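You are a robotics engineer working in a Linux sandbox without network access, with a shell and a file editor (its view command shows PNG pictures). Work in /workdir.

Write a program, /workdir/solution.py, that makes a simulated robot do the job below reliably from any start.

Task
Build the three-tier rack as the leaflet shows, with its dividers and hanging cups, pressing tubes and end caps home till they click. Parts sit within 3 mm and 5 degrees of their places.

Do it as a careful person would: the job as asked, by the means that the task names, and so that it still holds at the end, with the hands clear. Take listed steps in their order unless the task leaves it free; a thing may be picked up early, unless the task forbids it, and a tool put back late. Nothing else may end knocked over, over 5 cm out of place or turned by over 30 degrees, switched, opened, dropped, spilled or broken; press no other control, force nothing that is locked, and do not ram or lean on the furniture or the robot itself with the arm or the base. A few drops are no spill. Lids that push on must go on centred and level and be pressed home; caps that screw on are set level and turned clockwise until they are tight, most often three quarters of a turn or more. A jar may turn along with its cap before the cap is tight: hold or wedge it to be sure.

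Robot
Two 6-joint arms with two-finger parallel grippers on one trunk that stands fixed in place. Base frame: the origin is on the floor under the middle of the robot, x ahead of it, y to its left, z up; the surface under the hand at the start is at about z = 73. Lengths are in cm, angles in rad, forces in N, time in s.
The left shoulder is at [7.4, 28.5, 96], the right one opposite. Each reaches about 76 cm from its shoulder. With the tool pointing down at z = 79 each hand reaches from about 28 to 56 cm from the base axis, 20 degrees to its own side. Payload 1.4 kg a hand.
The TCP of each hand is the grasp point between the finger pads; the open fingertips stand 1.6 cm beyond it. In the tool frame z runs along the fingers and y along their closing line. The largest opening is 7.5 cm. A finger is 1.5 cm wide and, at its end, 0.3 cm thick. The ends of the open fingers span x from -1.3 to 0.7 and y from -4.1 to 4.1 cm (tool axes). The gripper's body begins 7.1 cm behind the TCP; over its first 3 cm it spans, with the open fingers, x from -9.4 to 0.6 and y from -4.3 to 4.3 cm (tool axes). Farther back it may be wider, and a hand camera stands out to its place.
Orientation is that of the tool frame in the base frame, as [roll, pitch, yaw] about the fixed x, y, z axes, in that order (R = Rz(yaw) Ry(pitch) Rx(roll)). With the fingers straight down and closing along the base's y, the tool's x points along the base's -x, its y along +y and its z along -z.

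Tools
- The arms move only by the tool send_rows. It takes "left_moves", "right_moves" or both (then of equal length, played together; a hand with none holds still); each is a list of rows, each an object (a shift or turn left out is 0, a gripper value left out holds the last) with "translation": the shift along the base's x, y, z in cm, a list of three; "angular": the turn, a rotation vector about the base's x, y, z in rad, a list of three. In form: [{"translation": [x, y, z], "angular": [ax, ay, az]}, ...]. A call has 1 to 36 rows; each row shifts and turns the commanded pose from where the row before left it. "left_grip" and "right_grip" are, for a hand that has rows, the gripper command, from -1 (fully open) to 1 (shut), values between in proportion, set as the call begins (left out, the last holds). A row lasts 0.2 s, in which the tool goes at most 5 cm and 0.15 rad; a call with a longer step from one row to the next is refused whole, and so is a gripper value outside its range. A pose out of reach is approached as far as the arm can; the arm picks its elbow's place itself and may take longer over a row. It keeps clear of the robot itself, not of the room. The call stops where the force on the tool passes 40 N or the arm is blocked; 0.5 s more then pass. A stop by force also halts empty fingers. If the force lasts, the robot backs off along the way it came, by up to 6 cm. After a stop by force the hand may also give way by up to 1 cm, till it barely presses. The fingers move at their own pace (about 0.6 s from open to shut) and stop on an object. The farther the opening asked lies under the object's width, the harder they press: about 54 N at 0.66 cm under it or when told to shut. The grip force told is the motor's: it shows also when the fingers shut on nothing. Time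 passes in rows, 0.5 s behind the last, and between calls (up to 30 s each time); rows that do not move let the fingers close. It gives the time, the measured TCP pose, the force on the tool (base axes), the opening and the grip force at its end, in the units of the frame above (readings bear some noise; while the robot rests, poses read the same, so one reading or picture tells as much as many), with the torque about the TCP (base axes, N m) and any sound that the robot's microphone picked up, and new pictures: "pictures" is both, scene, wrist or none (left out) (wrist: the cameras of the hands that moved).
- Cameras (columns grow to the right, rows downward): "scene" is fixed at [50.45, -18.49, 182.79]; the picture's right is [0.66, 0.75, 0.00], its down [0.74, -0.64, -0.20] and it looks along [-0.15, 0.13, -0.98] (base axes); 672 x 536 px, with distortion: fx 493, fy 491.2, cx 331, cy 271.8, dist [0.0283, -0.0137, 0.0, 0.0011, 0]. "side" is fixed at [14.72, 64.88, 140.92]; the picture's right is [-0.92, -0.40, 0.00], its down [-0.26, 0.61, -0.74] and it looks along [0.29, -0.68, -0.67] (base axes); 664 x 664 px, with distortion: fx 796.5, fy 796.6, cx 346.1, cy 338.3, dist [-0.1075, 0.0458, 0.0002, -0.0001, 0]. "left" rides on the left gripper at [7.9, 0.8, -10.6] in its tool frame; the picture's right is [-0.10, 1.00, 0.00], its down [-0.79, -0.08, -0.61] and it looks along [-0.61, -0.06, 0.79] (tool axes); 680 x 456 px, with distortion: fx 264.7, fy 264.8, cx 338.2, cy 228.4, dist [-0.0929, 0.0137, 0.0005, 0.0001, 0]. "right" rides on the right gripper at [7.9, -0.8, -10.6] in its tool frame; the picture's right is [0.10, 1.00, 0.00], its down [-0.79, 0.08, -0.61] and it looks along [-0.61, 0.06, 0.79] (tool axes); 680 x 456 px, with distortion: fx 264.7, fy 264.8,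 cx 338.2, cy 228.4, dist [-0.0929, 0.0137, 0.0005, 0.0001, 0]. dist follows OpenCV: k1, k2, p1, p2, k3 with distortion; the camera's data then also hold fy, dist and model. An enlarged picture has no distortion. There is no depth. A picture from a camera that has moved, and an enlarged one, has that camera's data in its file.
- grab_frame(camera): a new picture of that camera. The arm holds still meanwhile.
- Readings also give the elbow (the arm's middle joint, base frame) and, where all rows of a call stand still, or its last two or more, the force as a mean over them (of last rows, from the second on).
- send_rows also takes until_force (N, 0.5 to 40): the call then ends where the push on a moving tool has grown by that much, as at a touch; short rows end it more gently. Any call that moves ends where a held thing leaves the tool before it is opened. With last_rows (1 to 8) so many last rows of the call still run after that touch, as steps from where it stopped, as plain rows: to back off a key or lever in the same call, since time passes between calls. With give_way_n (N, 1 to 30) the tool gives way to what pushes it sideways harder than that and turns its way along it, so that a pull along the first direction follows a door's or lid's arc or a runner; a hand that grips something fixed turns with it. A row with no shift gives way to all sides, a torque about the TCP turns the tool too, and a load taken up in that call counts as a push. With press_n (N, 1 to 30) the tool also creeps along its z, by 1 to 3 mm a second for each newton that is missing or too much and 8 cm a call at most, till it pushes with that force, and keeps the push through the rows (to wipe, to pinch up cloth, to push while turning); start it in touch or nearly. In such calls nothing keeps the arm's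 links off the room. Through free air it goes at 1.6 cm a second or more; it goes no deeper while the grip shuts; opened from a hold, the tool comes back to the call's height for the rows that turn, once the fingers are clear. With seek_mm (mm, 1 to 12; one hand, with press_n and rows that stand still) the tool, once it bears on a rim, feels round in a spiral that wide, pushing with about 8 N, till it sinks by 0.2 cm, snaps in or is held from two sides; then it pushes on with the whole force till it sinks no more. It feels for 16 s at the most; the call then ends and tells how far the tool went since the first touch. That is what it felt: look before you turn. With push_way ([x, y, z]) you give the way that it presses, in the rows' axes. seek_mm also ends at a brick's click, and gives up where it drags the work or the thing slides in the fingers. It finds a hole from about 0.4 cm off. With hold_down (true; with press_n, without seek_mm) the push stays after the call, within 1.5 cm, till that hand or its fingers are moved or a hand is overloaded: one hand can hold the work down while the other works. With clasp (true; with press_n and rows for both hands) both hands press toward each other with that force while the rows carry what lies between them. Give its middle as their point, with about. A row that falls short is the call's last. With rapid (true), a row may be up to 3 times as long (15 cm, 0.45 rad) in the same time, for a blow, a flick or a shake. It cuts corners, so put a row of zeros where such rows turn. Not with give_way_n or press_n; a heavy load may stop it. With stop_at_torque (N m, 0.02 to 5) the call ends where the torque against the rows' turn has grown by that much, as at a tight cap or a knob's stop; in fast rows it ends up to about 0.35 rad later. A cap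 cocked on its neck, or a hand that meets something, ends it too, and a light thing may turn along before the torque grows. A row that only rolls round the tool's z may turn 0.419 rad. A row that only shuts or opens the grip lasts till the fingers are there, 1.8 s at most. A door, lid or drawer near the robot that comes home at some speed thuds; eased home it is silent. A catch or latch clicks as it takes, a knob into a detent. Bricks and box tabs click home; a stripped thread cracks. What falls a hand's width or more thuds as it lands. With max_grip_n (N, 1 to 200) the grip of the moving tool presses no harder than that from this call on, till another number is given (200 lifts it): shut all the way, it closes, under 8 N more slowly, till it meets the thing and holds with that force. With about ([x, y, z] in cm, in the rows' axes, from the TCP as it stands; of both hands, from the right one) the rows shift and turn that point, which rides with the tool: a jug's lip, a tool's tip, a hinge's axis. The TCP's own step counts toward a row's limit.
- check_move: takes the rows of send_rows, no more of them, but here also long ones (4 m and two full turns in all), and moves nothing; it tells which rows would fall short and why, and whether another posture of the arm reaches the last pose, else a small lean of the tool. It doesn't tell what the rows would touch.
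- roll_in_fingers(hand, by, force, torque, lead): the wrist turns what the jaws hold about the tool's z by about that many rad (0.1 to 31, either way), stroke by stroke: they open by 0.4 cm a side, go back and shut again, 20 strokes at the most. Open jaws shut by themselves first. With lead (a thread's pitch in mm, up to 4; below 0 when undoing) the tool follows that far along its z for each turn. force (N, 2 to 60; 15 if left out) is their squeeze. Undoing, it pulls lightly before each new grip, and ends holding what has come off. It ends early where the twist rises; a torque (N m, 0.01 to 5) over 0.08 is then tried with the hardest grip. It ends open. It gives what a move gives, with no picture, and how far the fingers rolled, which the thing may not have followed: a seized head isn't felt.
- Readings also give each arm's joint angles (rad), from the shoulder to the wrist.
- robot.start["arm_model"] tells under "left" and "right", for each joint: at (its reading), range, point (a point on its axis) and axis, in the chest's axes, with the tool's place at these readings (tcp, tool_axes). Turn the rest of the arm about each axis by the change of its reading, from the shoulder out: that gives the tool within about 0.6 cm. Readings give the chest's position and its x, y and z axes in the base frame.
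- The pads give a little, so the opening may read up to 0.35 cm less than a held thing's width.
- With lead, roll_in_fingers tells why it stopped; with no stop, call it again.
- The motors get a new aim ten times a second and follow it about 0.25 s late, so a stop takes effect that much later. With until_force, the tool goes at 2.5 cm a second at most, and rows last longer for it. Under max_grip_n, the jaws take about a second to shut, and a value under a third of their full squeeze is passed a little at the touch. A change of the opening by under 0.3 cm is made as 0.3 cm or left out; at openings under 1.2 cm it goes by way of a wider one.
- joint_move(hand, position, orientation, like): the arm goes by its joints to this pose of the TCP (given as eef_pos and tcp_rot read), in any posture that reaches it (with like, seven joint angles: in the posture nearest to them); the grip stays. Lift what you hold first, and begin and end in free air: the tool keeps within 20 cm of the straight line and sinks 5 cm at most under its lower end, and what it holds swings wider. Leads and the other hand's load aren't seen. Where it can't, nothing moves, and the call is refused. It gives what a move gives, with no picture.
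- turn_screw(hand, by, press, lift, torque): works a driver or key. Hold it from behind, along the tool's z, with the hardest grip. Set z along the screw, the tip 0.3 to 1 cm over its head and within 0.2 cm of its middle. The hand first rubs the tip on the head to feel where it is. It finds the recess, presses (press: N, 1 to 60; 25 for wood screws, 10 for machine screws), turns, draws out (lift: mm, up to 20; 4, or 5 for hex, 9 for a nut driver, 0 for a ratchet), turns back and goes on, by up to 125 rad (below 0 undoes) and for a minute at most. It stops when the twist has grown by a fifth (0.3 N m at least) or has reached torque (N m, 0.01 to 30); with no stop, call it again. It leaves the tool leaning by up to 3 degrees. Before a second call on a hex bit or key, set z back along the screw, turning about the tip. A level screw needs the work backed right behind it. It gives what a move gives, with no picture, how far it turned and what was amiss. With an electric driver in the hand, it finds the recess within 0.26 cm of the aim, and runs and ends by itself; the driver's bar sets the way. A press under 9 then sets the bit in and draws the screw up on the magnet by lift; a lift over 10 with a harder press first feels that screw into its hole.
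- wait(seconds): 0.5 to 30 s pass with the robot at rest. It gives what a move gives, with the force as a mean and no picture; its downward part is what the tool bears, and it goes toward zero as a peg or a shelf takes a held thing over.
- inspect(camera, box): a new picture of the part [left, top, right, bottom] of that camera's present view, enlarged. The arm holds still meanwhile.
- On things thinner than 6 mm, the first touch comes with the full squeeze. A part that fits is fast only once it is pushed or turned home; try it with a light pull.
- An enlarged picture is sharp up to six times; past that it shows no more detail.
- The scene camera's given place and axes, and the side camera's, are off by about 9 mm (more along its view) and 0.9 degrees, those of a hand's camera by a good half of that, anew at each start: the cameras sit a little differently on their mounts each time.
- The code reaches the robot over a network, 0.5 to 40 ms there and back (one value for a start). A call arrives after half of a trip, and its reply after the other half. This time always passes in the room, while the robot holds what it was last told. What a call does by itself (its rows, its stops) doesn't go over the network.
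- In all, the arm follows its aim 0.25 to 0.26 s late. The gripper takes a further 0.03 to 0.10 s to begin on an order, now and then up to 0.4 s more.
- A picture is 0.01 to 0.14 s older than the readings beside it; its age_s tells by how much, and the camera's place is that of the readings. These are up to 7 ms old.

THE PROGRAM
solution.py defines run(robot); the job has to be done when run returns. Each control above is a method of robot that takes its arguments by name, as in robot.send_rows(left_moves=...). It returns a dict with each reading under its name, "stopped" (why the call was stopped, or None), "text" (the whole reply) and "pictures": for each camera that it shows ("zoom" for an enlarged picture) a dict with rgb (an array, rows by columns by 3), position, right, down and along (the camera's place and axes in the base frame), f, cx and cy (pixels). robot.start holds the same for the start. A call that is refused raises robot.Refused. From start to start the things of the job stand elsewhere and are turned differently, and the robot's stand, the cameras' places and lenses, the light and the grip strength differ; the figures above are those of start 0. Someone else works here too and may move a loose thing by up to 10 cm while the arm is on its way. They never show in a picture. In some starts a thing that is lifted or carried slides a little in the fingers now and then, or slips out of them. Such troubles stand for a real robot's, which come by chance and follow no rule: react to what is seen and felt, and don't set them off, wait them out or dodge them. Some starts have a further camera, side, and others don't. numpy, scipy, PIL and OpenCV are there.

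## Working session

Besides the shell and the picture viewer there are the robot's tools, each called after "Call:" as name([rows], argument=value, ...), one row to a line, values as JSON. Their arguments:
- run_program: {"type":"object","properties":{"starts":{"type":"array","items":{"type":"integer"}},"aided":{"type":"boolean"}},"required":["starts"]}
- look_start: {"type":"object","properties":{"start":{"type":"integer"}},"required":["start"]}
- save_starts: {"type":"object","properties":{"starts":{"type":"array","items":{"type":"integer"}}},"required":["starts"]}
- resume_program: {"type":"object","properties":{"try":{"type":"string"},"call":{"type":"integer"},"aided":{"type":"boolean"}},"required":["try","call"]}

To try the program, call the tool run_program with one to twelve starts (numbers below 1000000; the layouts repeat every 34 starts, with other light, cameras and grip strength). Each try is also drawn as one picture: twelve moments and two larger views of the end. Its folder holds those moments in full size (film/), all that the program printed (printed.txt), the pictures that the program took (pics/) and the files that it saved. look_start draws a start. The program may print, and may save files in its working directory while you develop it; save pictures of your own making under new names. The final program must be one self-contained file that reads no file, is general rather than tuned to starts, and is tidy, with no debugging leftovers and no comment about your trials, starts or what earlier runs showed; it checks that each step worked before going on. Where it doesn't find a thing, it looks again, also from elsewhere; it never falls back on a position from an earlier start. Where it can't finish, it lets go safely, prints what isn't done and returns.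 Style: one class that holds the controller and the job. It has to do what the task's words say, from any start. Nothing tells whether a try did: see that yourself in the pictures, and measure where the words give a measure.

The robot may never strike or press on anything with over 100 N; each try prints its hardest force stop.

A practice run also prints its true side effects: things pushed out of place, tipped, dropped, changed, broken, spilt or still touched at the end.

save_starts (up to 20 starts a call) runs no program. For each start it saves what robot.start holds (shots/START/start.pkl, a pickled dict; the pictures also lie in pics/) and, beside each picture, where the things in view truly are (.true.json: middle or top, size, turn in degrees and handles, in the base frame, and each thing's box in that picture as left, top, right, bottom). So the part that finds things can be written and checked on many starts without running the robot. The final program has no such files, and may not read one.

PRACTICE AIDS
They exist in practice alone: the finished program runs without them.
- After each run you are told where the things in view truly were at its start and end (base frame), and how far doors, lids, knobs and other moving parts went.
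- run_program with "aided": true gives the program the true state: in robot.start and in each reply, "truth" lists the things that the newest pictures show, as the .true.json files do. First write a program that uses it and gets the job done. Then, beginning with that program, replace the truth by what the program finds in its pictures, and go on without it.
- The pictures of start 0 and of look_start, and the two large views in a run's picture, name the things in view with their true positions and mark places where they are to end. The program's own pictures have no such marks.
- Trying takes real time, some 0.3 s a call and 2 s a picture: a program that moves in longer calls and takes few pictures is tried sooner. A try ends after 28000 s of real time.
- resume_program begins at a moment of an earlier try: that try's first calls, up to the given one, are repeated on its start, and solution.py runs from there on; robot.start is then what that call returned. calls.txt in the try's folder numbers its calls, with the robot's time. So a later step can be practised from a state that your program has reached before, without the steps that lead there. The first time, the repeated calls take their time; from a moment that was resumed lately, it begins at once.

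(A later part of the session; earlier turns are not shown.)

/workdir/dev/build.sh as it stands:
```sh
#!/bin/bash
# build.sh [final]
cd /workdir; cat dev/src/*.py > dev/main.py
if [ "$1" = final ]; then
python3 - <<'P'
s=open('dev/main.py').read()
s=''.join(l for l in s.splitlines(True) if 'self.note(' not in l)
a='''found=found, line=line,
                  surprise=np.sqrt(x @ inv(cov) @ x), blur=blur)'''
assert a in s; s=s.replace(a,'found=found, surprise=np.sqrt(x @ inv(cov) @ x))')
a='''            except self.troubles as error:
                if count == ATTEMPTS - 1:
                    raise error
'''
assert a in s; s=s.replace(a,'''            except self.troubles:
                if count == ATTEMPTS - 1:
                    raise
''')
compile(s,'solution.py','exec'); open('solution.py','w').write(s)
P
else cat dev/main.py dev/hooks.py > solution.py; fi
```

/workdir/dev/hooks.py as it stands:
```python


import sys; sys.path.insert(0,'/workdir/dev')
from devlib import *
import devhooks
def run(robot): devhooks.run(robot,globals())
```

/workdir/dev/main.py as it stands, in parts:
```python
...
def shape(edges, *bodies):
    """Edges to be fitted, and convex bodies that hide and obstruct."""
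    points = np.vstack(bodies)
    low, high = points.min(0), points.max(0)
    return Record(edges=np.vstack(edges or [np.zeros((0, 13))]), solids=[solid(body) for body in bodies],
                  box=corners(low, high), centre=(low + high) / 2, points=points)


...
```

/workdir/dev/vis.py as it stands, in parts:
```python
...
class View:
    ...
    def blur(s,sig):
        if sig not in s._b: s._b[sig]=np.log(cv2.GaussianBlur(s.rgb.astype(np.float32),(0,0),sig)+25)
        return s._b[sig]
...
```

Call:
run_program(starts=[247,248,249,250,251,252,253,254,255,256,257,258])

```text
start 247: the program ran to its end; ended at 1105 s after 822 calls; force stops 0; side effects: none; picture: runs/036_start247/film.png
truly, at the start (base frame, cm): cream rack tray middle [51.1, -5.7, 75.4], turned 60.0 degrees; green rack tray middle [31.7, 27.3, 75.4], turned -90.0 degrees; pink rack tray middle [31.7, -30.7, 75.4], turned -90.0 degrees; yellow tray divider middle [45.7, 34.2, 76.2], turned -90.0 degrees; yellow tray divider middle [45.7, 29.6, 76.2], turned -90.0 degrees; yellow tray divider middle [45.7, 25.0, 76.2], turned -90.0 degrees; yellow tray divider middle [45.7, 20.4, 76.2], turned -90.0 degrees; purple hanging cup middle [44.4, 13.2, 76.0], turned 161.0 degrees; purple hanging cup middle [35.9, -1.2, 76.0], turned 25.0 degrees; long white tube middle [56.2, 34.2, 80.2], turned -90.0 degrees; long white tube middle [56.2, 29.6, 80.2], turned -90.0 degrees; long white tube middle [56.2, 25.0, 80.2], turned -90.0 degrees; long white tube middle [56.2, 20.4, 80.2], turned -90.0 degrees; short blue tube middle [56.2, -23.8, 79.0], turned -90.0 degrees; short blue tube middle [56.2, -28.4, 79.0], turned -90.0 degrees; short blue tube middle [56.2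, -33.0, 79.0], turned -90.0 degrees
truly, at the end (base frame, cm): cream rack tray middle [33.3, -1.2, 75.4], turned 91.0 degrees; green rack tray middle [33.2, -1.3, 89.0], turned -89.0 degrees; pink rack tray middle [33.2, -1.3, 100.1], turned 91.0 degrees; yellow tray divider middle [33.2, -1.3, 100.7], turned -89.0 degrees; yellow tray divider middle [33.3, -1.2, 89.6], turned -89.0 degrees; yellow tray divider middle [33.3, -4.0, 76.0], turned -89.0 degrees; yellow tray divider middle [33.3, 1.4, 76.0], turned -89.0 degrees; purple hanging cup middle [26.2, 2.8, 99.7], turned -89.0 degrees; purple hanging cup middle [26.4, -5.2, 99.7], turned -89.0 degrees; long white tube middle [29.2, 7.7, 82.1], turned -180.0 degrees; long white tube middle [37.2, 7.8, 82.1], turned 121.0 degrees; long white tube middle [29.4, -10.2, 82.1], turned 136.0 degrees; long white tube middle [37.4, -10.1, 82.1], turned 136.0 degrees; short blue tube middle [37.1, 7.7, 94.4], turned 16.0 degrees; short blue tube middle [29.1, 7.6, 94.4], turned 0.0 degrees; short blue tube middle [37.4, -10.2, 94.4], turned -13.0 degrees

start 248: the program ran to its end; ended at 1119 s after 904 calls; force stops 0; side effects: none; picture: runs/036_start248/film.png
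truly, at the start (base frame, cm): cream rack tray middle [51.9, 12.2, 75.4], turned 97.0 degrees; green rack tray middle [32.4, 37.5, 75.4], turned -90.0 degrees; pink rack tray middle [31.3, -26.4, 75.4], turned 80.0 degrees; yellow tray divider middle [46.4, 44.3, 76.2], turned -90.0 degrees; yellow tray divider middle [46.4, 39.7, 76.2], turned -90.0 degrees; yellow tray divider middle [46.4, 35.1, 76.2], turned -90.0 degrees; yellow tray divider middle [46.3, 30.5, 76.2], turned -90.0 degrees; purple hanging cup middle [30.1, 19.3, 76.0], turned 159.0 degrees; purple hanging cup middle [29.3, 10.0, 76.0], turned 123.0 degrees; long white tube middle [56.9, 44.2, 80.2], turned -90.0 degrees; long white tube middle [56.9, 39.6, 80.2], turned -90.0 degrees; long white tube middle [56.9, 35.0, 80.2], turned -90.0 degrees; long white tube middle [56.8, 30.4, 80.2], turned -90.0 degrees; short blue tube middle [56.5, -13.8, 79.0], turned -90.0 degrees; short blue tube middle [56.5, -18.4, 79.0], turned -90.0 degrees; short blue tube middle [56.4, -23.0, 79.0], turned -90.0 degrees
truly, at the end (base frame, cm): cream rack tray middle [33.5, 0.0, 75.4], turned 91.0 degrees; green rack tray middle [33.5, 0.0, 89.0], turned -89.0 degrees; pink rack tray middle [33.5, 0.0, 100.1], turned 91.0 degrees; yellow tray divider middle [33.6, 0.1, 100.7], turned -89.0 degrees; yellow tray divider middle [33.6, 0.1, 89.6], turned -89.0 degrees; yellow tray divider middle [33.4, 2.7, 76.0], turned -89.0 degrees; yellow tray divider middle [33.5, -2.7, 76.0], turned -89.0 degrees; purple hanging cup middle [26.7, -4.1, 99.7], turned -89.0 degrees; purple hanging cup middle [26.6, 3.8, 99.7], turned -89.0 degrees; long white tube middle [29.3, 8.9, 82.1], turned 166.0 degrees; long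 white tube middle [37.3, 9.1, 82.1], turned 106.0 degrees; long white tube middle [29.7, -9.0, 82.1], turned 106.0 degrees; long white tube middle [37.7, -8.8, 82.1], turned 107.0 degrees; short blue tube middle [37.3, 9.1, 94.4], turned 1.0 degrees; short blue tube middle [29.3, 8.9, 94.4], turned 0.0 degrees; short blue tube middle [37.7, -8.8, 94.4], turned -29.0 degrees

start 249: the program ran to its end; ended at 1270 s after 955 calls; force stops 0; side effects: none; picture: runs/036_start249/film.png
truly, at the start (base frame, cm): cream rack tray middle [46.3, -1.5, 75.4], turned 78.0 degrees; green rack tray middle [26.5, 28.0, 75.4], turned -90.0 degrees; pink rack tray middle [26.8, -33.6, 75.4], turned -87.0 degrees; yellow tray divider middle [40.5, 34.9, 76.2], turned -90.0 degrees; yellow tray divider middle [40.5, 30.3, 76.2], turned -90.0 degrees; yellow tray divider middle [40.5, 25.7, 76.2], turned -90.0 degrees; yellow tray divider middle [40.5, 21.1, 76.2], turned -90.0 degrees; purple hanging cup middle [33.9, -8.7, 76.0], turned -109.0 degrees; purple hanging cup middle [45.2, -17.2, 76.0], turned 3.0 degrees; long white tube middle [51.0, 34.9, 80.2], turned -90.0 degrees; long white tube middle [51.0, 30.3, 80.2], turned -90.0 degrees; long white tube middle [51.0, 25.7, 80.2], turned -90.0 degrees; long white tube middle [51.0, 21.1, 80.2], turned -90.0 degrees; short blue tube middle [51.0, -23.1, 79.0], turned -90.0 degrees; short blue tube middle [51.0, -27.7, 79.0], turned -90.0 degrees; short blue tube middle [51.0, -32.3, 79.0], turned -90.0 degrees
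truly, at the end (base frame, cm): cream rack tray middle [33.7, -0.3, 75.4], turned 90.0 degrees; green rack tray middle [33.7, -0.3, 89.0], turned 90.0 degrees; pink rack tray middle [33.6, -0.3, 100.1], turned 90.0 degrees; yellow tray divider middle [33.6, -0.3, 100.7], turned -89.0 degrees; yellow tray divider middle [33.6, -0.3, 89.6], turned -89.0 degrees; yellow tray divider middle [33.7, 2.3, 76.0], turned -90.0 degrees; yellow tray divider middle [33.7, -3.1, 76.0], turned -89.0 degrees; purple hanging cup middle [26.7, -4.2, 99.7], turned -90.0 degrees; purple hanging cup middle [26.7, 3.4, 99.7], turned -90.0 degrees; long white tube middle [29.6, 8.6, 82.1], turned 150.0 degrees; long white tube middle [37.6, 8.6, 82.1], turned 90.0 degrees; long white tube middle [29.8, -9.3, 82.1], turned -119.0 degrees; long white tube middle [37.8, -9.3, 82.1], turned -75.0 degrees; short blue tube middle [37.6, 8.6, 94.4], turned 15.0 degrees; short blue tube middle [29.6, 8.6, 94.4], turned 15.0 degrees; short blue tube middle [37.7, -9.3, 94.4], turned -15.0 degrees

start 250: the program ran to its end; ended at 1109 s after 811 calls; force stops 0; side effects: none; picture: runs/036_start250/film.png
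truly, at the start (base frame, cm): cream rack tray middle [43.5, 2.6, 75.4], turned 141.0 degrees; green rack tray middle [26.5, 28.0, 75.4], turned -90.0 degrees; pink rack tray middle [26.3, -25.6, 75.4], turned 79.0 degrees; yellow tray divider middle [40.5, 34.9, 76.2], turned -90.0 degrees; yellow tray divider middle [40.5, 30.3, 76.2], turned -90.0 degrees; yellow tray divider middle [40.5, 25.7, 76.2], turned -90.0 degrees; yellow tray divider middle [40.5, 21.1, 76.2], turned -90.0 degrees; purple hanging cup middle [23.3, 10.9, 76.0], turned 109.0 degrees; purple hanging cup middle [27.0, -1.9, 76.0], turned 75.0 degrees; long white tube middle [51.0, 34.9, 80.2], turned -90.0 degrees; long white tube middle [51.0, 30.3, 80.2], turned -90.0 degrees; long white tube middle [51.0, 25.7, 80.2], turned -90.0 degrees; long white tube middle [51.0, 21.1, 80.2], turned -90.0 degrees; short blue tube middle [51.0, -23.1, 79.0], turned -90.0 degrees; short blue tube middle [51.0, -27.7, 79.0], turned -90.0 degrees; short blue tube middle [51.0, -32.3, 79.0], turned -90.0 degrees
truly, at the end (base frame, cm): cream rack tray middle [33.6, -0.7, 75.4], turned 91.0 degrees; green rack tray middle [33.6, -0.7, 89.0], turned 91.0 degrees; pink rack tray middle [33.5, -0.7, 100.1], turned 91.0 degrees; yellow tray divider middle [33.6, -0.7, 100.7], turned -89.0 degrees; yellow tray divider middle [33.6, -0.7, 89.6], turned -89.0 degrees; yellow tray divider middle [33.5, 2.0, 76.0], turned -89.0 degrees; yellow tray divider middle [33.7, -3.5, 76.0], turned -89.0 degrees; purple hanging cup middle [26.5, 3.1, 99.7], turned -89.0 degrees; purple hanging cup middle [26.7, -4.9, 99.7], turned -89.0 degrees; long white tube middle [29.4, 8.1, 82.1], turned 152.0 degrees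; long white tube middle [37.4, 8.3, 82.1], turned 91.0 degrees; long white tube middle [29.8, -9.8, 82.1], turned -119.0 degrees; long white tube middle [37.8, -9.6, 82.1], turned 107.0 degrees; short blue tube middle [37.3, 8.3, 94.4], turned 31.0 degrees; short blue tube middle [29.3, 8.1, 94.4], turned 16.0 degrees; short blue tube middle [37.8, -9.6, 94.4], turned -13.0 degrees

start 251: the program ran to its end; ended at 1131 s after 825 calls; force stops 0; side effects: none; picture: runs/036_start251/film.png
truly, at the start (base frame, cm): cream rack tray middle [36.5, -5.2, 75.4], turned -4.0 degrees; green rack tray middle [31.8, 23.9, 75.4], turned -91.0 degrees; pink rack tray middle [29.7, -39.7, 75.4], turned 108.0 degrees; yellow tray divider middle [45.9, 30.7, 76.2], turned -91.0 degrees; yellow tray divider middle [45.9, 26.1, 76.2], turned -91.0 degrees; yellow tray divider middle [45.8, 21.5, 76.2], turned -91.0 degrees; yellow tray divider middle [45.8, 16.9, 76.2], turned -91.0 degrees; purple hanging cup middle [42.8, 9.5, 76.0], turned 144.0 degrees; purple hanging cup middle [32.1, -15.6, 76.0], turned 1.0 degrees; long white tube middle [56.4, 30.5, 80.2], turned -91.0 degrees; long white tube middle [56.4, 25.9, 80.2], turned -91.0 degrees; long white tube middle [56.3, 21.3, 80.2], turned -91.0 degrees; long white tube middle [56.3, 16.7, 80.2], turned -91.0 degrees; short blue tube middle [55.8, -27.5, 79.0], turned -91.0 degrees; short blue tube middle [55.7, -32.1, 79.0], turned -91.0 degrees; short blue tube middle [55.7, -36.7, 79.0], turned -91.0 degrees
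truly, at the end (base frame, cm): cream rack tray middle [34.5, -0.3, 75.4], turned 92.0 degrees; green rack tray middle [34.5, -0.3, 89.0], turned -88.0 degrees; pink rack tray middle [34.5, -0.2, 100.1], turned 92.0 degrees; yellow tray divider middle [34.5, -0.2, 100.7], turned -89.0 degrees; yellow tray divider middle [34.6, -0.2, 89.6], turned -88.0 degrees; yellow tray divider middle [34.6, -3.0, 76.0], turned -88.0 degrees; yellow tray divider middle [34.5, 2.4, 76.0], turned -89.0 degrees; purple hanging cup middle [27.7, -4.4, 99.7], turned -88.0 degrees; purple hanging cup middle [27.5, 3.6, 99.7], turned -88.0 degrees; long white tube middle [30.3, 8.6, 82.1], turned -179.0 degrees; long white tube middle [38.3, 8.8, 82.1], turned 121.0 degrees; long white tube middle [30.7, -9.3, 82.1], turned 136.0 degrees; long white tube middle [38.7, -9.1, 82.1], turned 151.0 degrees; short blue tube middle [38.3, 8.8, 94.4], turned 16.0 degrees; short blue tube middle [30.3, 8.6, 94.4], turned 17.0 degrees; short blue tube middle [38.7, -9.1, 94.4], turned -13.0 degrees

start 252: the program ran to its end; ended at 1063 s after 762 calls; force stops 0; side effects: none; picture: runs/036_start252/film.png
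truly, at the start (base frame, cm): cream rack tray middle [54.3, -15.4, 75.4], turned 81.0 degrees; green rack tray middle [32.0, 22.9, 75.4], turned 98.0 degrees; pink rack tray middle [33.4, -39.5, 75.4], turned -90.0 degrees; yellow tray divider middle [47.1, 25.5, 76.2], turned -90.0 degrees; yellow tray divider middle [47.1, 20.9, 76.2], turned -90.0 degrees; yellow tray divider middle [47.1, 16.3, 76.2], turned -90.0 degrees; yellow tray divider middle [47.2, 11.7, 76.2], turned -90.0 degrees; purple hanging cup middle [37.5, -4.8, 76.0], turned -151.0 degrees; purple hanging cup middle [40.2, -15.9, 76.0], turned 50.0 degrees; long white tube middle [57.6, 25.5, 80.2], turned -90.0 degrees; long white tube middle [57.6, 20.9, 80.2], turned -90.0 degrees; long white tube middle [57.6, 16.3, 80.2], turned -90.0 degrees; long white tube middle [57.7, 11.7, 80.2], turned -90.0 degrees; short blue tube middle [57.9, -32.5, 79.0], turned -90.0 degrees; short blue tube middle [57.9, -37.1, 79.0], turned -90.0 degrees; short blue tube middle [57.9, -41.7, 79.0], turned -90.0 degrees
truly, at the end (base frame, cm): cream rack tray middle [34.2, -1.2, 75.4], turned 91.0 degrees; green rack tray middle [34.2, -1.2, 89.0], turned 91.0 degrees; pink rack tray middle [34.2, -1.2, 100.1], turned -89.0 degrees; yellow tray divider middle [34.2, -1.1, 100.7], turned -89.0 degrees; yellow tray divider middle [34.2, -1.2, 89.6], turned -89.0 degrees; yellow tray divider middle [34.3, -3.9, 76.0], turned -89.0 degrees; yellow tray divider middle [34.2, 1.5, 76.0], turned -89.0 degrees; purple hanging cup middle [27.4, -5.4, 99.7], turned -89.0 degrees; purple hanging cup middle [27.2, 2.6, 99.7], turned -89.0 degrees; long white tube middle [30.0, 7.7, 82.1], turned -179.0 degrees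; long white tube middle [38.0, 7.9, 82.1], turned 136.0 degrees; long white tube middle [30.4, -10.2, 82.1], turned 151.0 degrees; long white tube middle [38.4, -10.0, 82.1], turned 166.0 degrees; short blue tube middle [38.0, 7.9, 94.4], turned 16.0 degrees; short blue tube middle [30.0, 7.7, 94.4], turned 16.0 degrees; short blue tube middle [38.4, -10.0, 94.4], turned -14.0 degrees

start 253: the program ran to its end; ended at 1136 s after 888 calls; force stops 0; side effects: none; picture: runs/036_start253/film.png
truly, at the start (base frame, cm): cream rack tray middle [40.0, -6.0, 75.4], turned -90.0 degrees; green rack tray middle [26.5, 23.0, 75.4], turned -90.0 degrees; pink rack tray middle [26.5, -35.0, 75.4], turned -90.0 degrees; yellow tray divider middle [40.5, 29.9, 76.2], turned -90.0 degrees; yellow tray divider middle [40.5, 25.3, 76.2], turned -90.0 degrees; yellow tray divider middle [40.5, 20.7, 76.2], turned -90.0 degrees; yellow tray divider middle [40.5, 16.1, 76.2], turned -90.0 degrees; purple hanging cup middle [49.5, 6.5, 76.0], turned -106.0 degrees; purple hanging cup middle [29.8, -6.6, 76.0], turned 134.0 degrees; long white tube middle [51.0, 29.9, 80.2], turned -90.0 degrees; long white tube middle [51.0, 25.3, 80.2], turned -90.0 degrees; long white tube middle [51.0, 20.7, 80.2], turned -90.0 degrees; long white tube middle [51.0, 16.1, 80.2], turned -90.0 degrees; short blue tube middle [51.0, -28.1, 79.0], turned -90.0 degrees; short blue tube middle [51.0, -32.7, 79.0], turned -90.0 degrees; short blue tube middle [51.0, -37.3, 79.0], turned -90.0 degrees
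truly, at the end (base frame, cm): cream rack tray middle [33.6, -1.8, 75.4], turned -91.0 degrees; green rack tray middle [33.7, -1.8, 89.0], turned -91.0 degrees; pink rack tray middle [33.7, -1.8, 100.1], turned 89.0 degrees; yellow tray divider middle [33.6, -1.7, 100.7], turned -91.0 degrees; yellow tray divider middle [33.6, -1.7, 89.6], turned -91.0 degrees; yellow tray divider middle [33.5, -4.5, 76.0], turned -91.0 degrees; yellow tray divider middle [33.7, 0.9, 76.0], turned -91.0 degrees; purple hanging cup middle [26.8, 2.3, 99.7], turned -91.0 degrees; purple hanging cup middle [26.7, -5.7, 99.7], turned -91.0 degrees; long white tube middle [29.8, 7.3, 82.1], turned 179.0 degrees; long white tube middle [37.8, 7.1, 82.1], turned -121.0 degrees; long white tube middle [29.5, -10.6, 82.1], turned -106.0 degrees; long white tube middle [37.5, -10.8, 82.1], turned 134.0 degrees; short blue tube middle [37.8, 7.1, 94.4], turned 29.0 degrees; short blue tube middle [29.8, 7.3, 94.4], turned 14.0 degrees; short blue tube middle [37.5, -10.8, 94.4], turned -16.0 degrees

start 254: the program ran to its end; ended at 1053 s after 803 calls; force stops 0; side effects: none; picture: runs/036_start254/film.png
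truly, at the start (base frame, cm): cream rack tray middle [54.0, 10.1, 75.4], turned 176.0 degrees; green rack tray middle [37.7, 29.0, 75.4], turned -90.0 degrees; pink rack tray middle [38.1, -29.0, 75.4], turned -90.0 degrees; yellow tray divider middle [51.6, 36.0, 76.2], turned -90.0 degrees; yellow tray divider middle [51.6, 31.4, 76.2], turned -90.0 degrees; yellow tray divider middle [51.7, 26.8, 76.2], turned -90.0 degrees; yellow tray divider middle [51.7, 22.2, 76.2], turned -90.0 degrees; purple hanging cup middle [37.2, 8.5, 76.0], turned 56.0 degrees; purple hanging cup middle [38.3, -9.6, 76.0], turned 5.0 degrees; long white tube middle [62.1, 36.1, 80.2], turned -90.0 degrees; long white tube middle [62.1, 31.5, 80.2], turned -90.0 degrees; long white tube middle [62.2, 26.9, 80.2], turned -90.0 degrees; long white tube middle [62.2, 22.3, 80.2], turned -90.0 degrees; short blue tube middle [62.5, -21.9, 79.0], turned -90.0 degrees; short blue tube middle [62.5, -26.5, 79.0], turned -90.0 degrees; short blue tube middle [62.6, -31.1, 79.0], turned -90.0 degrees
truly, at the end (base frame, cm): cream rack tray middle [37.9, -0.9, 75.4], turned -90.0 degrees; green rack tray middle [37.9, -0.9, 89.0], turned -90.0 degrees; pink rack tray middle [38.0, -0.9, 100.1], turned -90.0 degrees; yellow tray divider middle [38.0, -0.9, 100.7], turned -90.0 degrees; yellow tray divider middle [37.9, -0.9, 89.6], turned -90.0 degrees; yellow tray divider middle [38.0, -3.6, 76.0], turned -90.0 degrees; yellow tray divider middle [37.9, 1.8, 76.0], turned -90.0 degrees; purple hanging cup middle [31.1, -4.8, 99.7], turned -90.0 degrees; purple hanging cup middle [31.1, 3.1, 99.7], turned -90.0 degrees; long white tube middle [33.9, 8.0, 82.1], turned 180.0 degrees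; long white tube middle [41.9, 8.0, 82.1], turned 134.0 degrees; long white tube middle [34.0, -9.9, 82.1], turned 150.0 degrees; long white tube middle [42.0, -9.9, 82.1], turned 150.0 degrees; short blue tube middle [41.9, 8.0, 94.4], turned -46.0 degrees; short blue tube middle [33.9, 8.0, 94.4], turned -31.0 degrees; short blue tube middle [41.9, -9.8, 94.4], turned -60.0 degrees

start 255: the program ran to its end; ended at 1030 s after 779 calls; force stops 0; side effects: none; picture: runs/036_start255/film.png
truly, at the start (base frame, cm): cream rack tray middle [40.7, -13.5, 75.4], turned -176.0 degrees; green rack tray middle [24.1, 22.6, 75.4], turned 101.0 degrees; pink rack tray middle [28.9, -40.7, 75.4], turned -92.0 degrees; yellow tray divider middle [40.5, 24.9, 76.2], turned -90.0 degrees; yellow tray divider middle [40.5, 20.3, 76.2], turned -90.0 degrees; yellow tray divider middle [40.5, 15.7, 76.2], turned -90.0 degrees; yellow tray divider middle [40.5, 11.1, 76.2], turned -90.0 degrees; purple hanging cup middle [19.2, -15.8, 76.0], turned -6.0 degrees; purple hanging cup middle [25.6, -25.0, 76.0], turned 135.0 degrees; long white tube middle [51.0, 24.9, 80.2], turned -90.0 degrees; long white tube middle [51.0, 20.3, 80.2], turned -90.0 degrees; long white tube middle [51.0, 15.7, 80.2], turned -90.0 degrees; long white tube middle [51.0, 11.1, 80.2], turned -90.0 degrees; short blue tube middle [51.0, -33.1, 79.0], turned -90.0 degrees; short blue tube middle [51.0, -37.7, 79.0], turned -90.0 degrees; short blue tube middle [51.0, -42.3, 79.0], turned -90.0 degrees
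truly, at the end (base frame, cm): cream rack tray middle [35.0, -4.9, 75.4], turned 90.0 degrees; green rack tray middle [35.0, -4.9, 89.0], turned 90.0 degrees; pink rack tray middle [35.0, -4.9, 100.1], turned -90.0 degrees; yellow tray divider middle [34.9, -4.9, 100.7], turned -90.0 degrees; yellow tray divider middle [35.0, -4.9, 89.6], turned -90.0 degrees; yellow tray divider middle [35.0, -7.6, 76.0], turned -90.0 degrees; yellow tray divider middle [35.0, -2.2, 76.0], turned -90.0 degrees; purple hanging cup middle [28.1, -0.9, 99.7], turned -90.0 degrees; purple hanging cup middle [28.1, -9.0, 99.7], turned -90.0 degrees; long white tube middle [31.0, 4.0, 82.1], turned 180.0 degrees; long white tube middle [39.0, 4.1, 82.1], turned -105.0 degrees; long white tube middle [31.1, -13.9, 82.1], turned -91.0 degrees; long white tube middle [39.1, -13.8, 82.1], turned 149.0 degrees; short blue tube middle [38.9, 4.1, 94.4], turned 15.0 degrees; short blue tube middle [30.9, 4.0, 94.4], turned 29.0 degrees; short blue tube middle [39.0, -13.8, 94.4], turned -15.0 degrees

start 256: the program ran to its end; ended at 1040 s after 786 calls; force stops 0; side effects: none; picture: runs/036_start256/film.png
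truly, at the start (base frame, cm): cream rack tray middle [52.7, -1.1, 75.4], turned 109.0 degrees; green rack tray middle [30.5, 25.6, 75.4], turned -105.0 degrees; pink rack tray middle [32.8, -27.3, 75.4], turned 102.0 degrees; yellow tray divider middle [47.0, 35.6, 76.2], turned -91.0 degrees; yellow tray divider middle [46.9, 31.0, 76.2], turned -91.0 degrees; yellow tray divider middle [46.8, 26.4, 76.2], turned -91.0 degrees; yellow tray divider middle [46.7, 21.8, 76.2], turned -91.0 degrees; purple hanging cup middle [27.3, 6.9, 76.0], turned -151.0 degrees; purple hanging cup middle [28.9, -10.9, 76.0], turned 78.0 degrees; long white tube middle [57.5, 35.4, 80.2], turned -91.0 degrees; long white tube middle [57.4, 30.8, 80.2], turned -91.0 degrees; long white tube middle [57.3, 26.2, 80.2], turned -91.0 degrees; long white tube middle [57.2, 21.6, 80.2], turned -91.0 degrees; short blue tube middle [56.3, -22.6, 79.0], turned -91.0 degrees; short blue tube middle [56.2, -27.2, 79.0], turned -91.0 degrees; short blue tube middle [56.1, -31.8, 79.0], turned -91.0 degrees
truly, at the end (base frame, cm): cream rack tray middle [33.5, -0.6, 75.4], turned 90.0 degrees; green rack tray middle [33.5, -0.6, 89.0], turned -90.0 degrees; pink rack tray middle [33.6, -0.6, 100.1], turned 90.0 degrees; yellow tray divider middle [33.5, -0.6, 100.7], turned -90.0 degrees; yellow tray divider middle [33.5, -0.6, 89.6], turned -90.0 degrees; yellow tray divider middle [33.5, 2.1, 76.0], turned -90.0 degrees; yellow tray divider middle [33.5, -3.3, 76.0], turned -90.0 degrees; purple hanging cup middle [26.7, -4.5, 99.7], turned -90.0 degrees; purple hanging cup middle [26.7, 3.4, 99.7], turned -90.0 degrees; long white tube middle [29.5, 8.4, 82.1], turned 150.0 degrees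; long white tube middle [37.5, 8.4, 82.1], turned 105.0 degrees; long white tube middle [29.6, -9.5, 82.1], turned 120.0 degrees; long white tube middle [37.6, -9.5, 82.1], turned 120.0 degrees; short blue tube middle [37.5, 8.4, 94.4], turned 60.0 degrees; short blue tube middle [29.5, 8.4, 94.4], turned 14.0 degrees; short blue tube middle [37.5, -9.5, 94.4], turned -30.0 degrees

start 257: the program ran to its end; ended at 1018 s after 777 calls; force stops 0; side effects: none; picture: runs/036_start257/film.png
truly, at the start (base frame, cm): cream rack tray middle [47.7, -2.1, 75.4], turned -57.0 degrees; green rack tray middle [31.5, 33.0, 75.4], turned -90.0 degrees; pink rack tray middle [31.0, -31.7, 75.4], turned 103.0 degrees; yellow tray divider middle [45.5, 39.9, 76.2], turned -90.0 degrees; yellow tray divider middle [45.5, 35.3, 76.2], turned -90.0 degrees; yellow tray divider middle [45.5, 30.7, 76.2], turned -90.0 degrees; yellow tray divider middle [45.5, 26.1, 76.2], turned -90.0 degrees; purple hanging cup middle [43.0, 19.1, 76.0], turned -86.0 degrees; purple hanging cup middle [24.5, -4.4, 76.0], turned -7.0 degrees; long white tube middle [56.0, 39.9, 80.2], turned -90.0 degrees; long white tube middle [56.0, 35.3, 80.2], turned -90.0 degrees; long white tube middle [56.0, 30.7, 80.2], turned -90.0 degrees; long white tube middle [56.0, 26.1, 80.2], turned -90.0 degrees; short blue tube middle [56.0, -18.1, 79.0], turned -90.0 degrees; short blue tube middle [56.0, -22.7, 79.0], turned -90.0 degrees; short blue tube middle [56.0, -27.3, 79.0], turned -90.0 degrees
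truly, at the end (base frame, cm): cream rack tray middle [32.6, 0.2, 75.4], turned -89.0 degrees; green rack tray middle [32.6, 0.2, 89.0], turned -89.0 degrees; pink rack tray middle [32.7, 0.2, 100.1], turned -89.0 degrees; yellow tray divider middle [32.7, 0.2, 100.7], turned -89.0 degrees; yellow tray divider middle [32.7, 0.2, 89.6], turned -89.0 degrees; yellow tray divider middle [32.6, 2.9, 76.0], turned -89.0 degrees; yellow tray divider middle [32.7, -2.5, 76.0], turned -89.0 degrees; purple hanging cup middle [25.9, -3.9, 99.7], turned -89.0 degrees; purple hanging cup middle [25.7, 4.0, 99.7], turned -89.0 degrees; long white tube middle [28.4, 9.1, 82.1], turned 166.0 degrees; long white tube middle [36.4, 9.3, 82.1], turned 106.0 degrees; long white tube middle [28.9, -8.8, 82.1], turned 107.0 degrees; long white tube middle [36.9, -8.6, 82.1], turned 121.0 degrees; short blue tube middle [36.4, 9.3, 94.4], turned 1.0 degrees; short blue tube middle [28.4, 9.1, 94.4], turned 1.0 degrees; short blue tube middle [36.8, -8.6, 94.4], turned -29.0 degrees

start 258: the program ran to its end; ended at 1145 s after 860 calls; force stops 0; side effects: none; picture: runs/036_start258/film.png
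truly, at the start (base frame, cm): cream rack tray middle [45.0, 10.6, 75.4], turned -162.0 degrees; green rack tray middle [23.7, 35.5, 75.4], turned -83.0 degrees; pink rack tray middle [26.4, -28.2, 75.4], turned -74.0 degrees; yellow tray divider middle [40.5, 39.9, 76.2], turned -90.0 degrees; yellow tray divider middle [40.5, 35.3, 76.2], turned -90.0 degrees; yellow tray divider middle [40.5, 30.7, 76.2], turned -90.0 degrees; yellow tray divider middle [40.5, 26.1, 76.2], turned -90.0 degrees; purple hanging cup middle [26.0, 12.8, 76.0], turned 116.0 degrees; purple hanging cup middle [23.0, 5.0, 76.0], turned 99.0 degrees; long white tube middle [51.0, 39.9, 80.2], turned -90.0 degrees; long white tube middle [51.0, 35.3, 80.2], turned -90.0 degrees; long white tube middle [51.0, 30.7, 80.2], turned -90.0 degrees; long white tube middle [51.0, 26.1, 80.2], turned -90.0 degrees; short blue tube middle [51.0, -18.1, 79.0], turned -90.0 degrees; short blue tube middle [51.0, -22.7, 79.0], turned -90.0 degrees; short blue tube middle [51.0, -27.3, 79.0], turned -90.0 degrees
truly, at the end (base frame, cm): cream rack tray middle [33.6, -0.5, 75.4], turned -90.0 degrees; green rack tray middle [33.6, -0.4, 89.0], turned 90.0 degrees; pink rack tray middle [33.6, -0.4, 100.1], turned 90.0 degrees; yellow tray divider middle [33.7, -0.4, 100.7], turned -90.0 degrees; yellow tray divider middle [33.6, -0.4, 89.6], turned -90.0 degrees; yellow tray divider middle [33.6, -3.2, 76.0], turned -90.0 degrees; yellow tray divider middle [33.7, 2.2, 76.0], turned -90.0 degrees; purple hanging cup middle [26.7, -4.3, 99.7], turned -90.0 degrees; purple hanging cup middle [26.7, 3.7, 99.7], turned -90.0 degrees; long white tube middle [29.6, 8.5, 82.1], turned 180.0 degrees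; long white tube middle [37.6, 8.5, 82.1], turned 104.0 degrees; long white tube middle [29.6, -9.4, 82.1], turned 106.0 degrees; long white tube middle [37.6, -9.4, 82.1], turned 121.0 degrees; short blue tube middle [37.6, 8.5, 94.4], turned -31.0 degrees; short blue tube middle [29.6, 8.5, 94.4], turned -150.0 degrees; short blue tube middle [37.6, -9.4, 94.4], turned -15.0 degrees
```

```bash
cd /workdir; cp solution.py bak/final_036.py; cp -r dev/src bak/src_036; cat runs/036_*/printed.txt; ls runs/036_start247 runs/036_start247/film; head -5 runs/036_start247/calls.txt; for d in runs/036_*; do echo $d $(grep -c snap $d/calls.txt); done
```

```text
runs/036_start247:
calls.txt
film
film.png
pics
printed.txt
solution.py

runs/036_start247/film:
00_0s.png
01_32s.png
02_77s.png
03_122s.png
04_180s.png
05_259s.png
06_333s.png
07_465s.png
08_647s.png
09_805s.png
10_948s.png
11_1105s.png
1 0.2 s grab_frame
2 0.3 s grab_frame
3 0.4 s check_move
4 4.2 s send_rows
5 4.2 s check_move
runs/036_start247 0
runs/036_start248 0
runs/036_start249 0
runs/036_start250 0
runs/036_start251 0
runs/036_start252 0
runs/036_start253 0
runs/036_start254 0
runs/036_start255 0
runs/036_start256 0
runs/036_start257 0
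runs/036_start258 0
```

```bash
cd /workdir && cat > dev/ends.py <<'E'
"""ends.py RUN -> /tmp/ends.png: the pink top tray in each run's last film frame, enlarged"""
import sys,glob,cv2,numpy as np
tiles=[]
for d in sorted(glob.glob(f'/workdir/runs/{sys.argv[1]}_*')):
    im=cv2.imread(sorted(glob.glob(d+'/film/*.png'))[-1]); f=np.log(cv2.GaussianBlur(im.astype(np.float32)+4,(0,0),1))
    rg,bg=f[...,2]-f[...,1],f[...,0]-f[...,1]
    purple=((bg-np.median(bg)>0.3)&(rg>0.03)).astype(np.float32); pink=((rg>0.25)&(bg>-0.12)&(f[...,2]>4.7)).astype(np.float32)
    s=cv2.blur(pink,(61,61))*cv2.blur(purple,(101,101))**.5
    y,x=np.unravel_index(s.argmax(),s.shape); h=int(im.shape[1]*.13)
    t=cv2.getRectSubPix(im,(2*h,2*h),(float(x),float(y))); t=cv2.resize(t,(330,330),interpolation=cv2.INTER_CUBIC)
    cv2.putText(t,d.split('start')[-1],(4,18),0,.6,(0,255,255),1); tiles.append(t)
tiles+=[np.zeros_like(tiles[0])]*(-len(tiles)%4)
cv2.imwrite('/tmp/ends.png',np.vstack([np.hstack(tiles[i:i+4]) for i in range(0,len(tiles),4)]))
E
python3 dev/ends.py 036
```

```text
(no output)
```

View /tmp/ends.png

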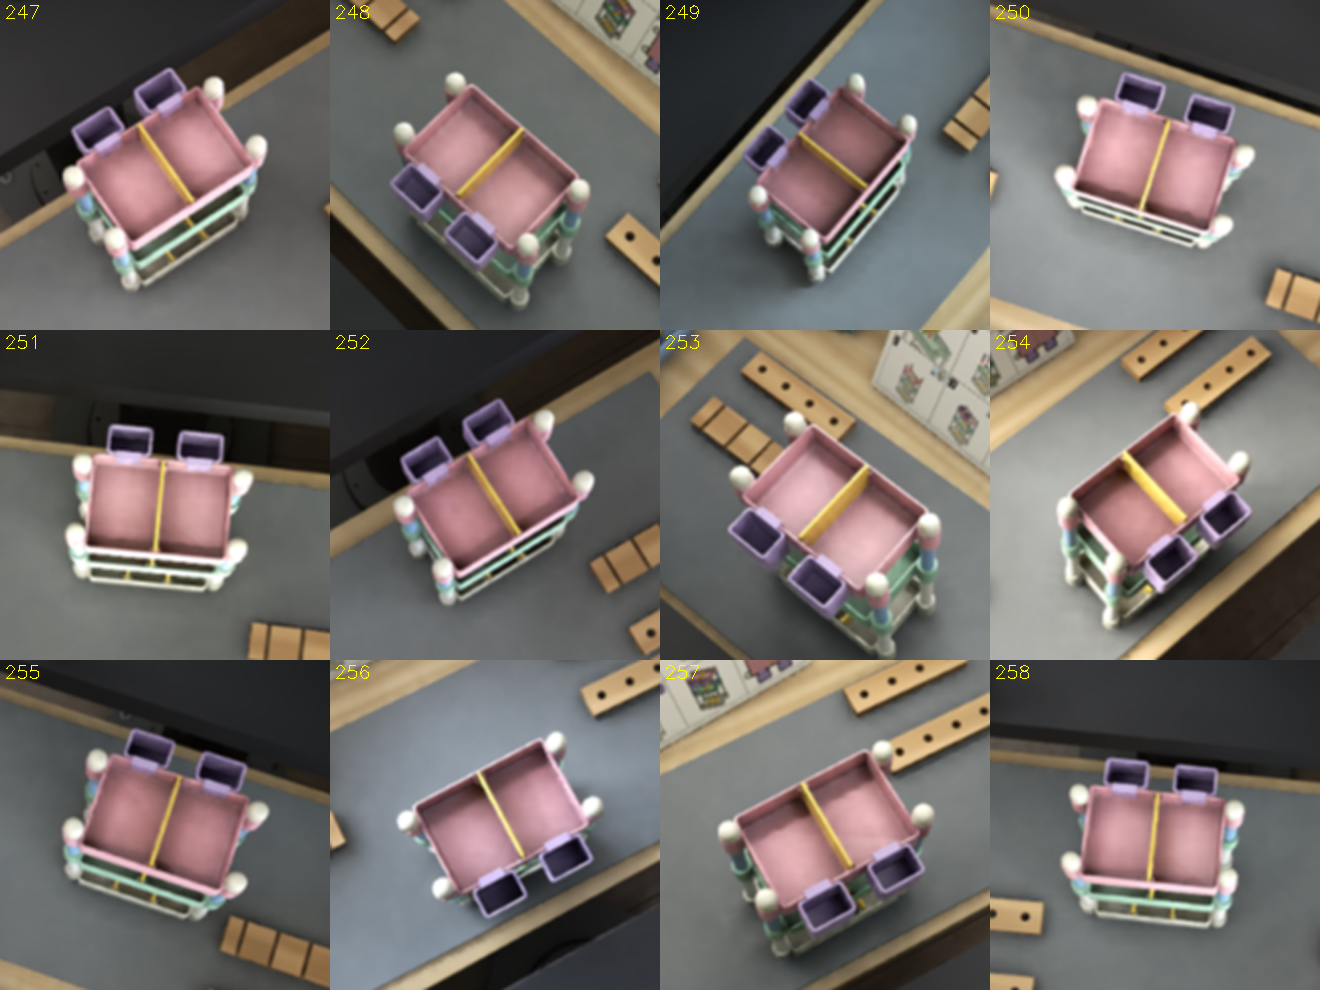

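```bash
cd /workdir && dev/build.sh; cat dev/mode.txt
```

```text
run
```

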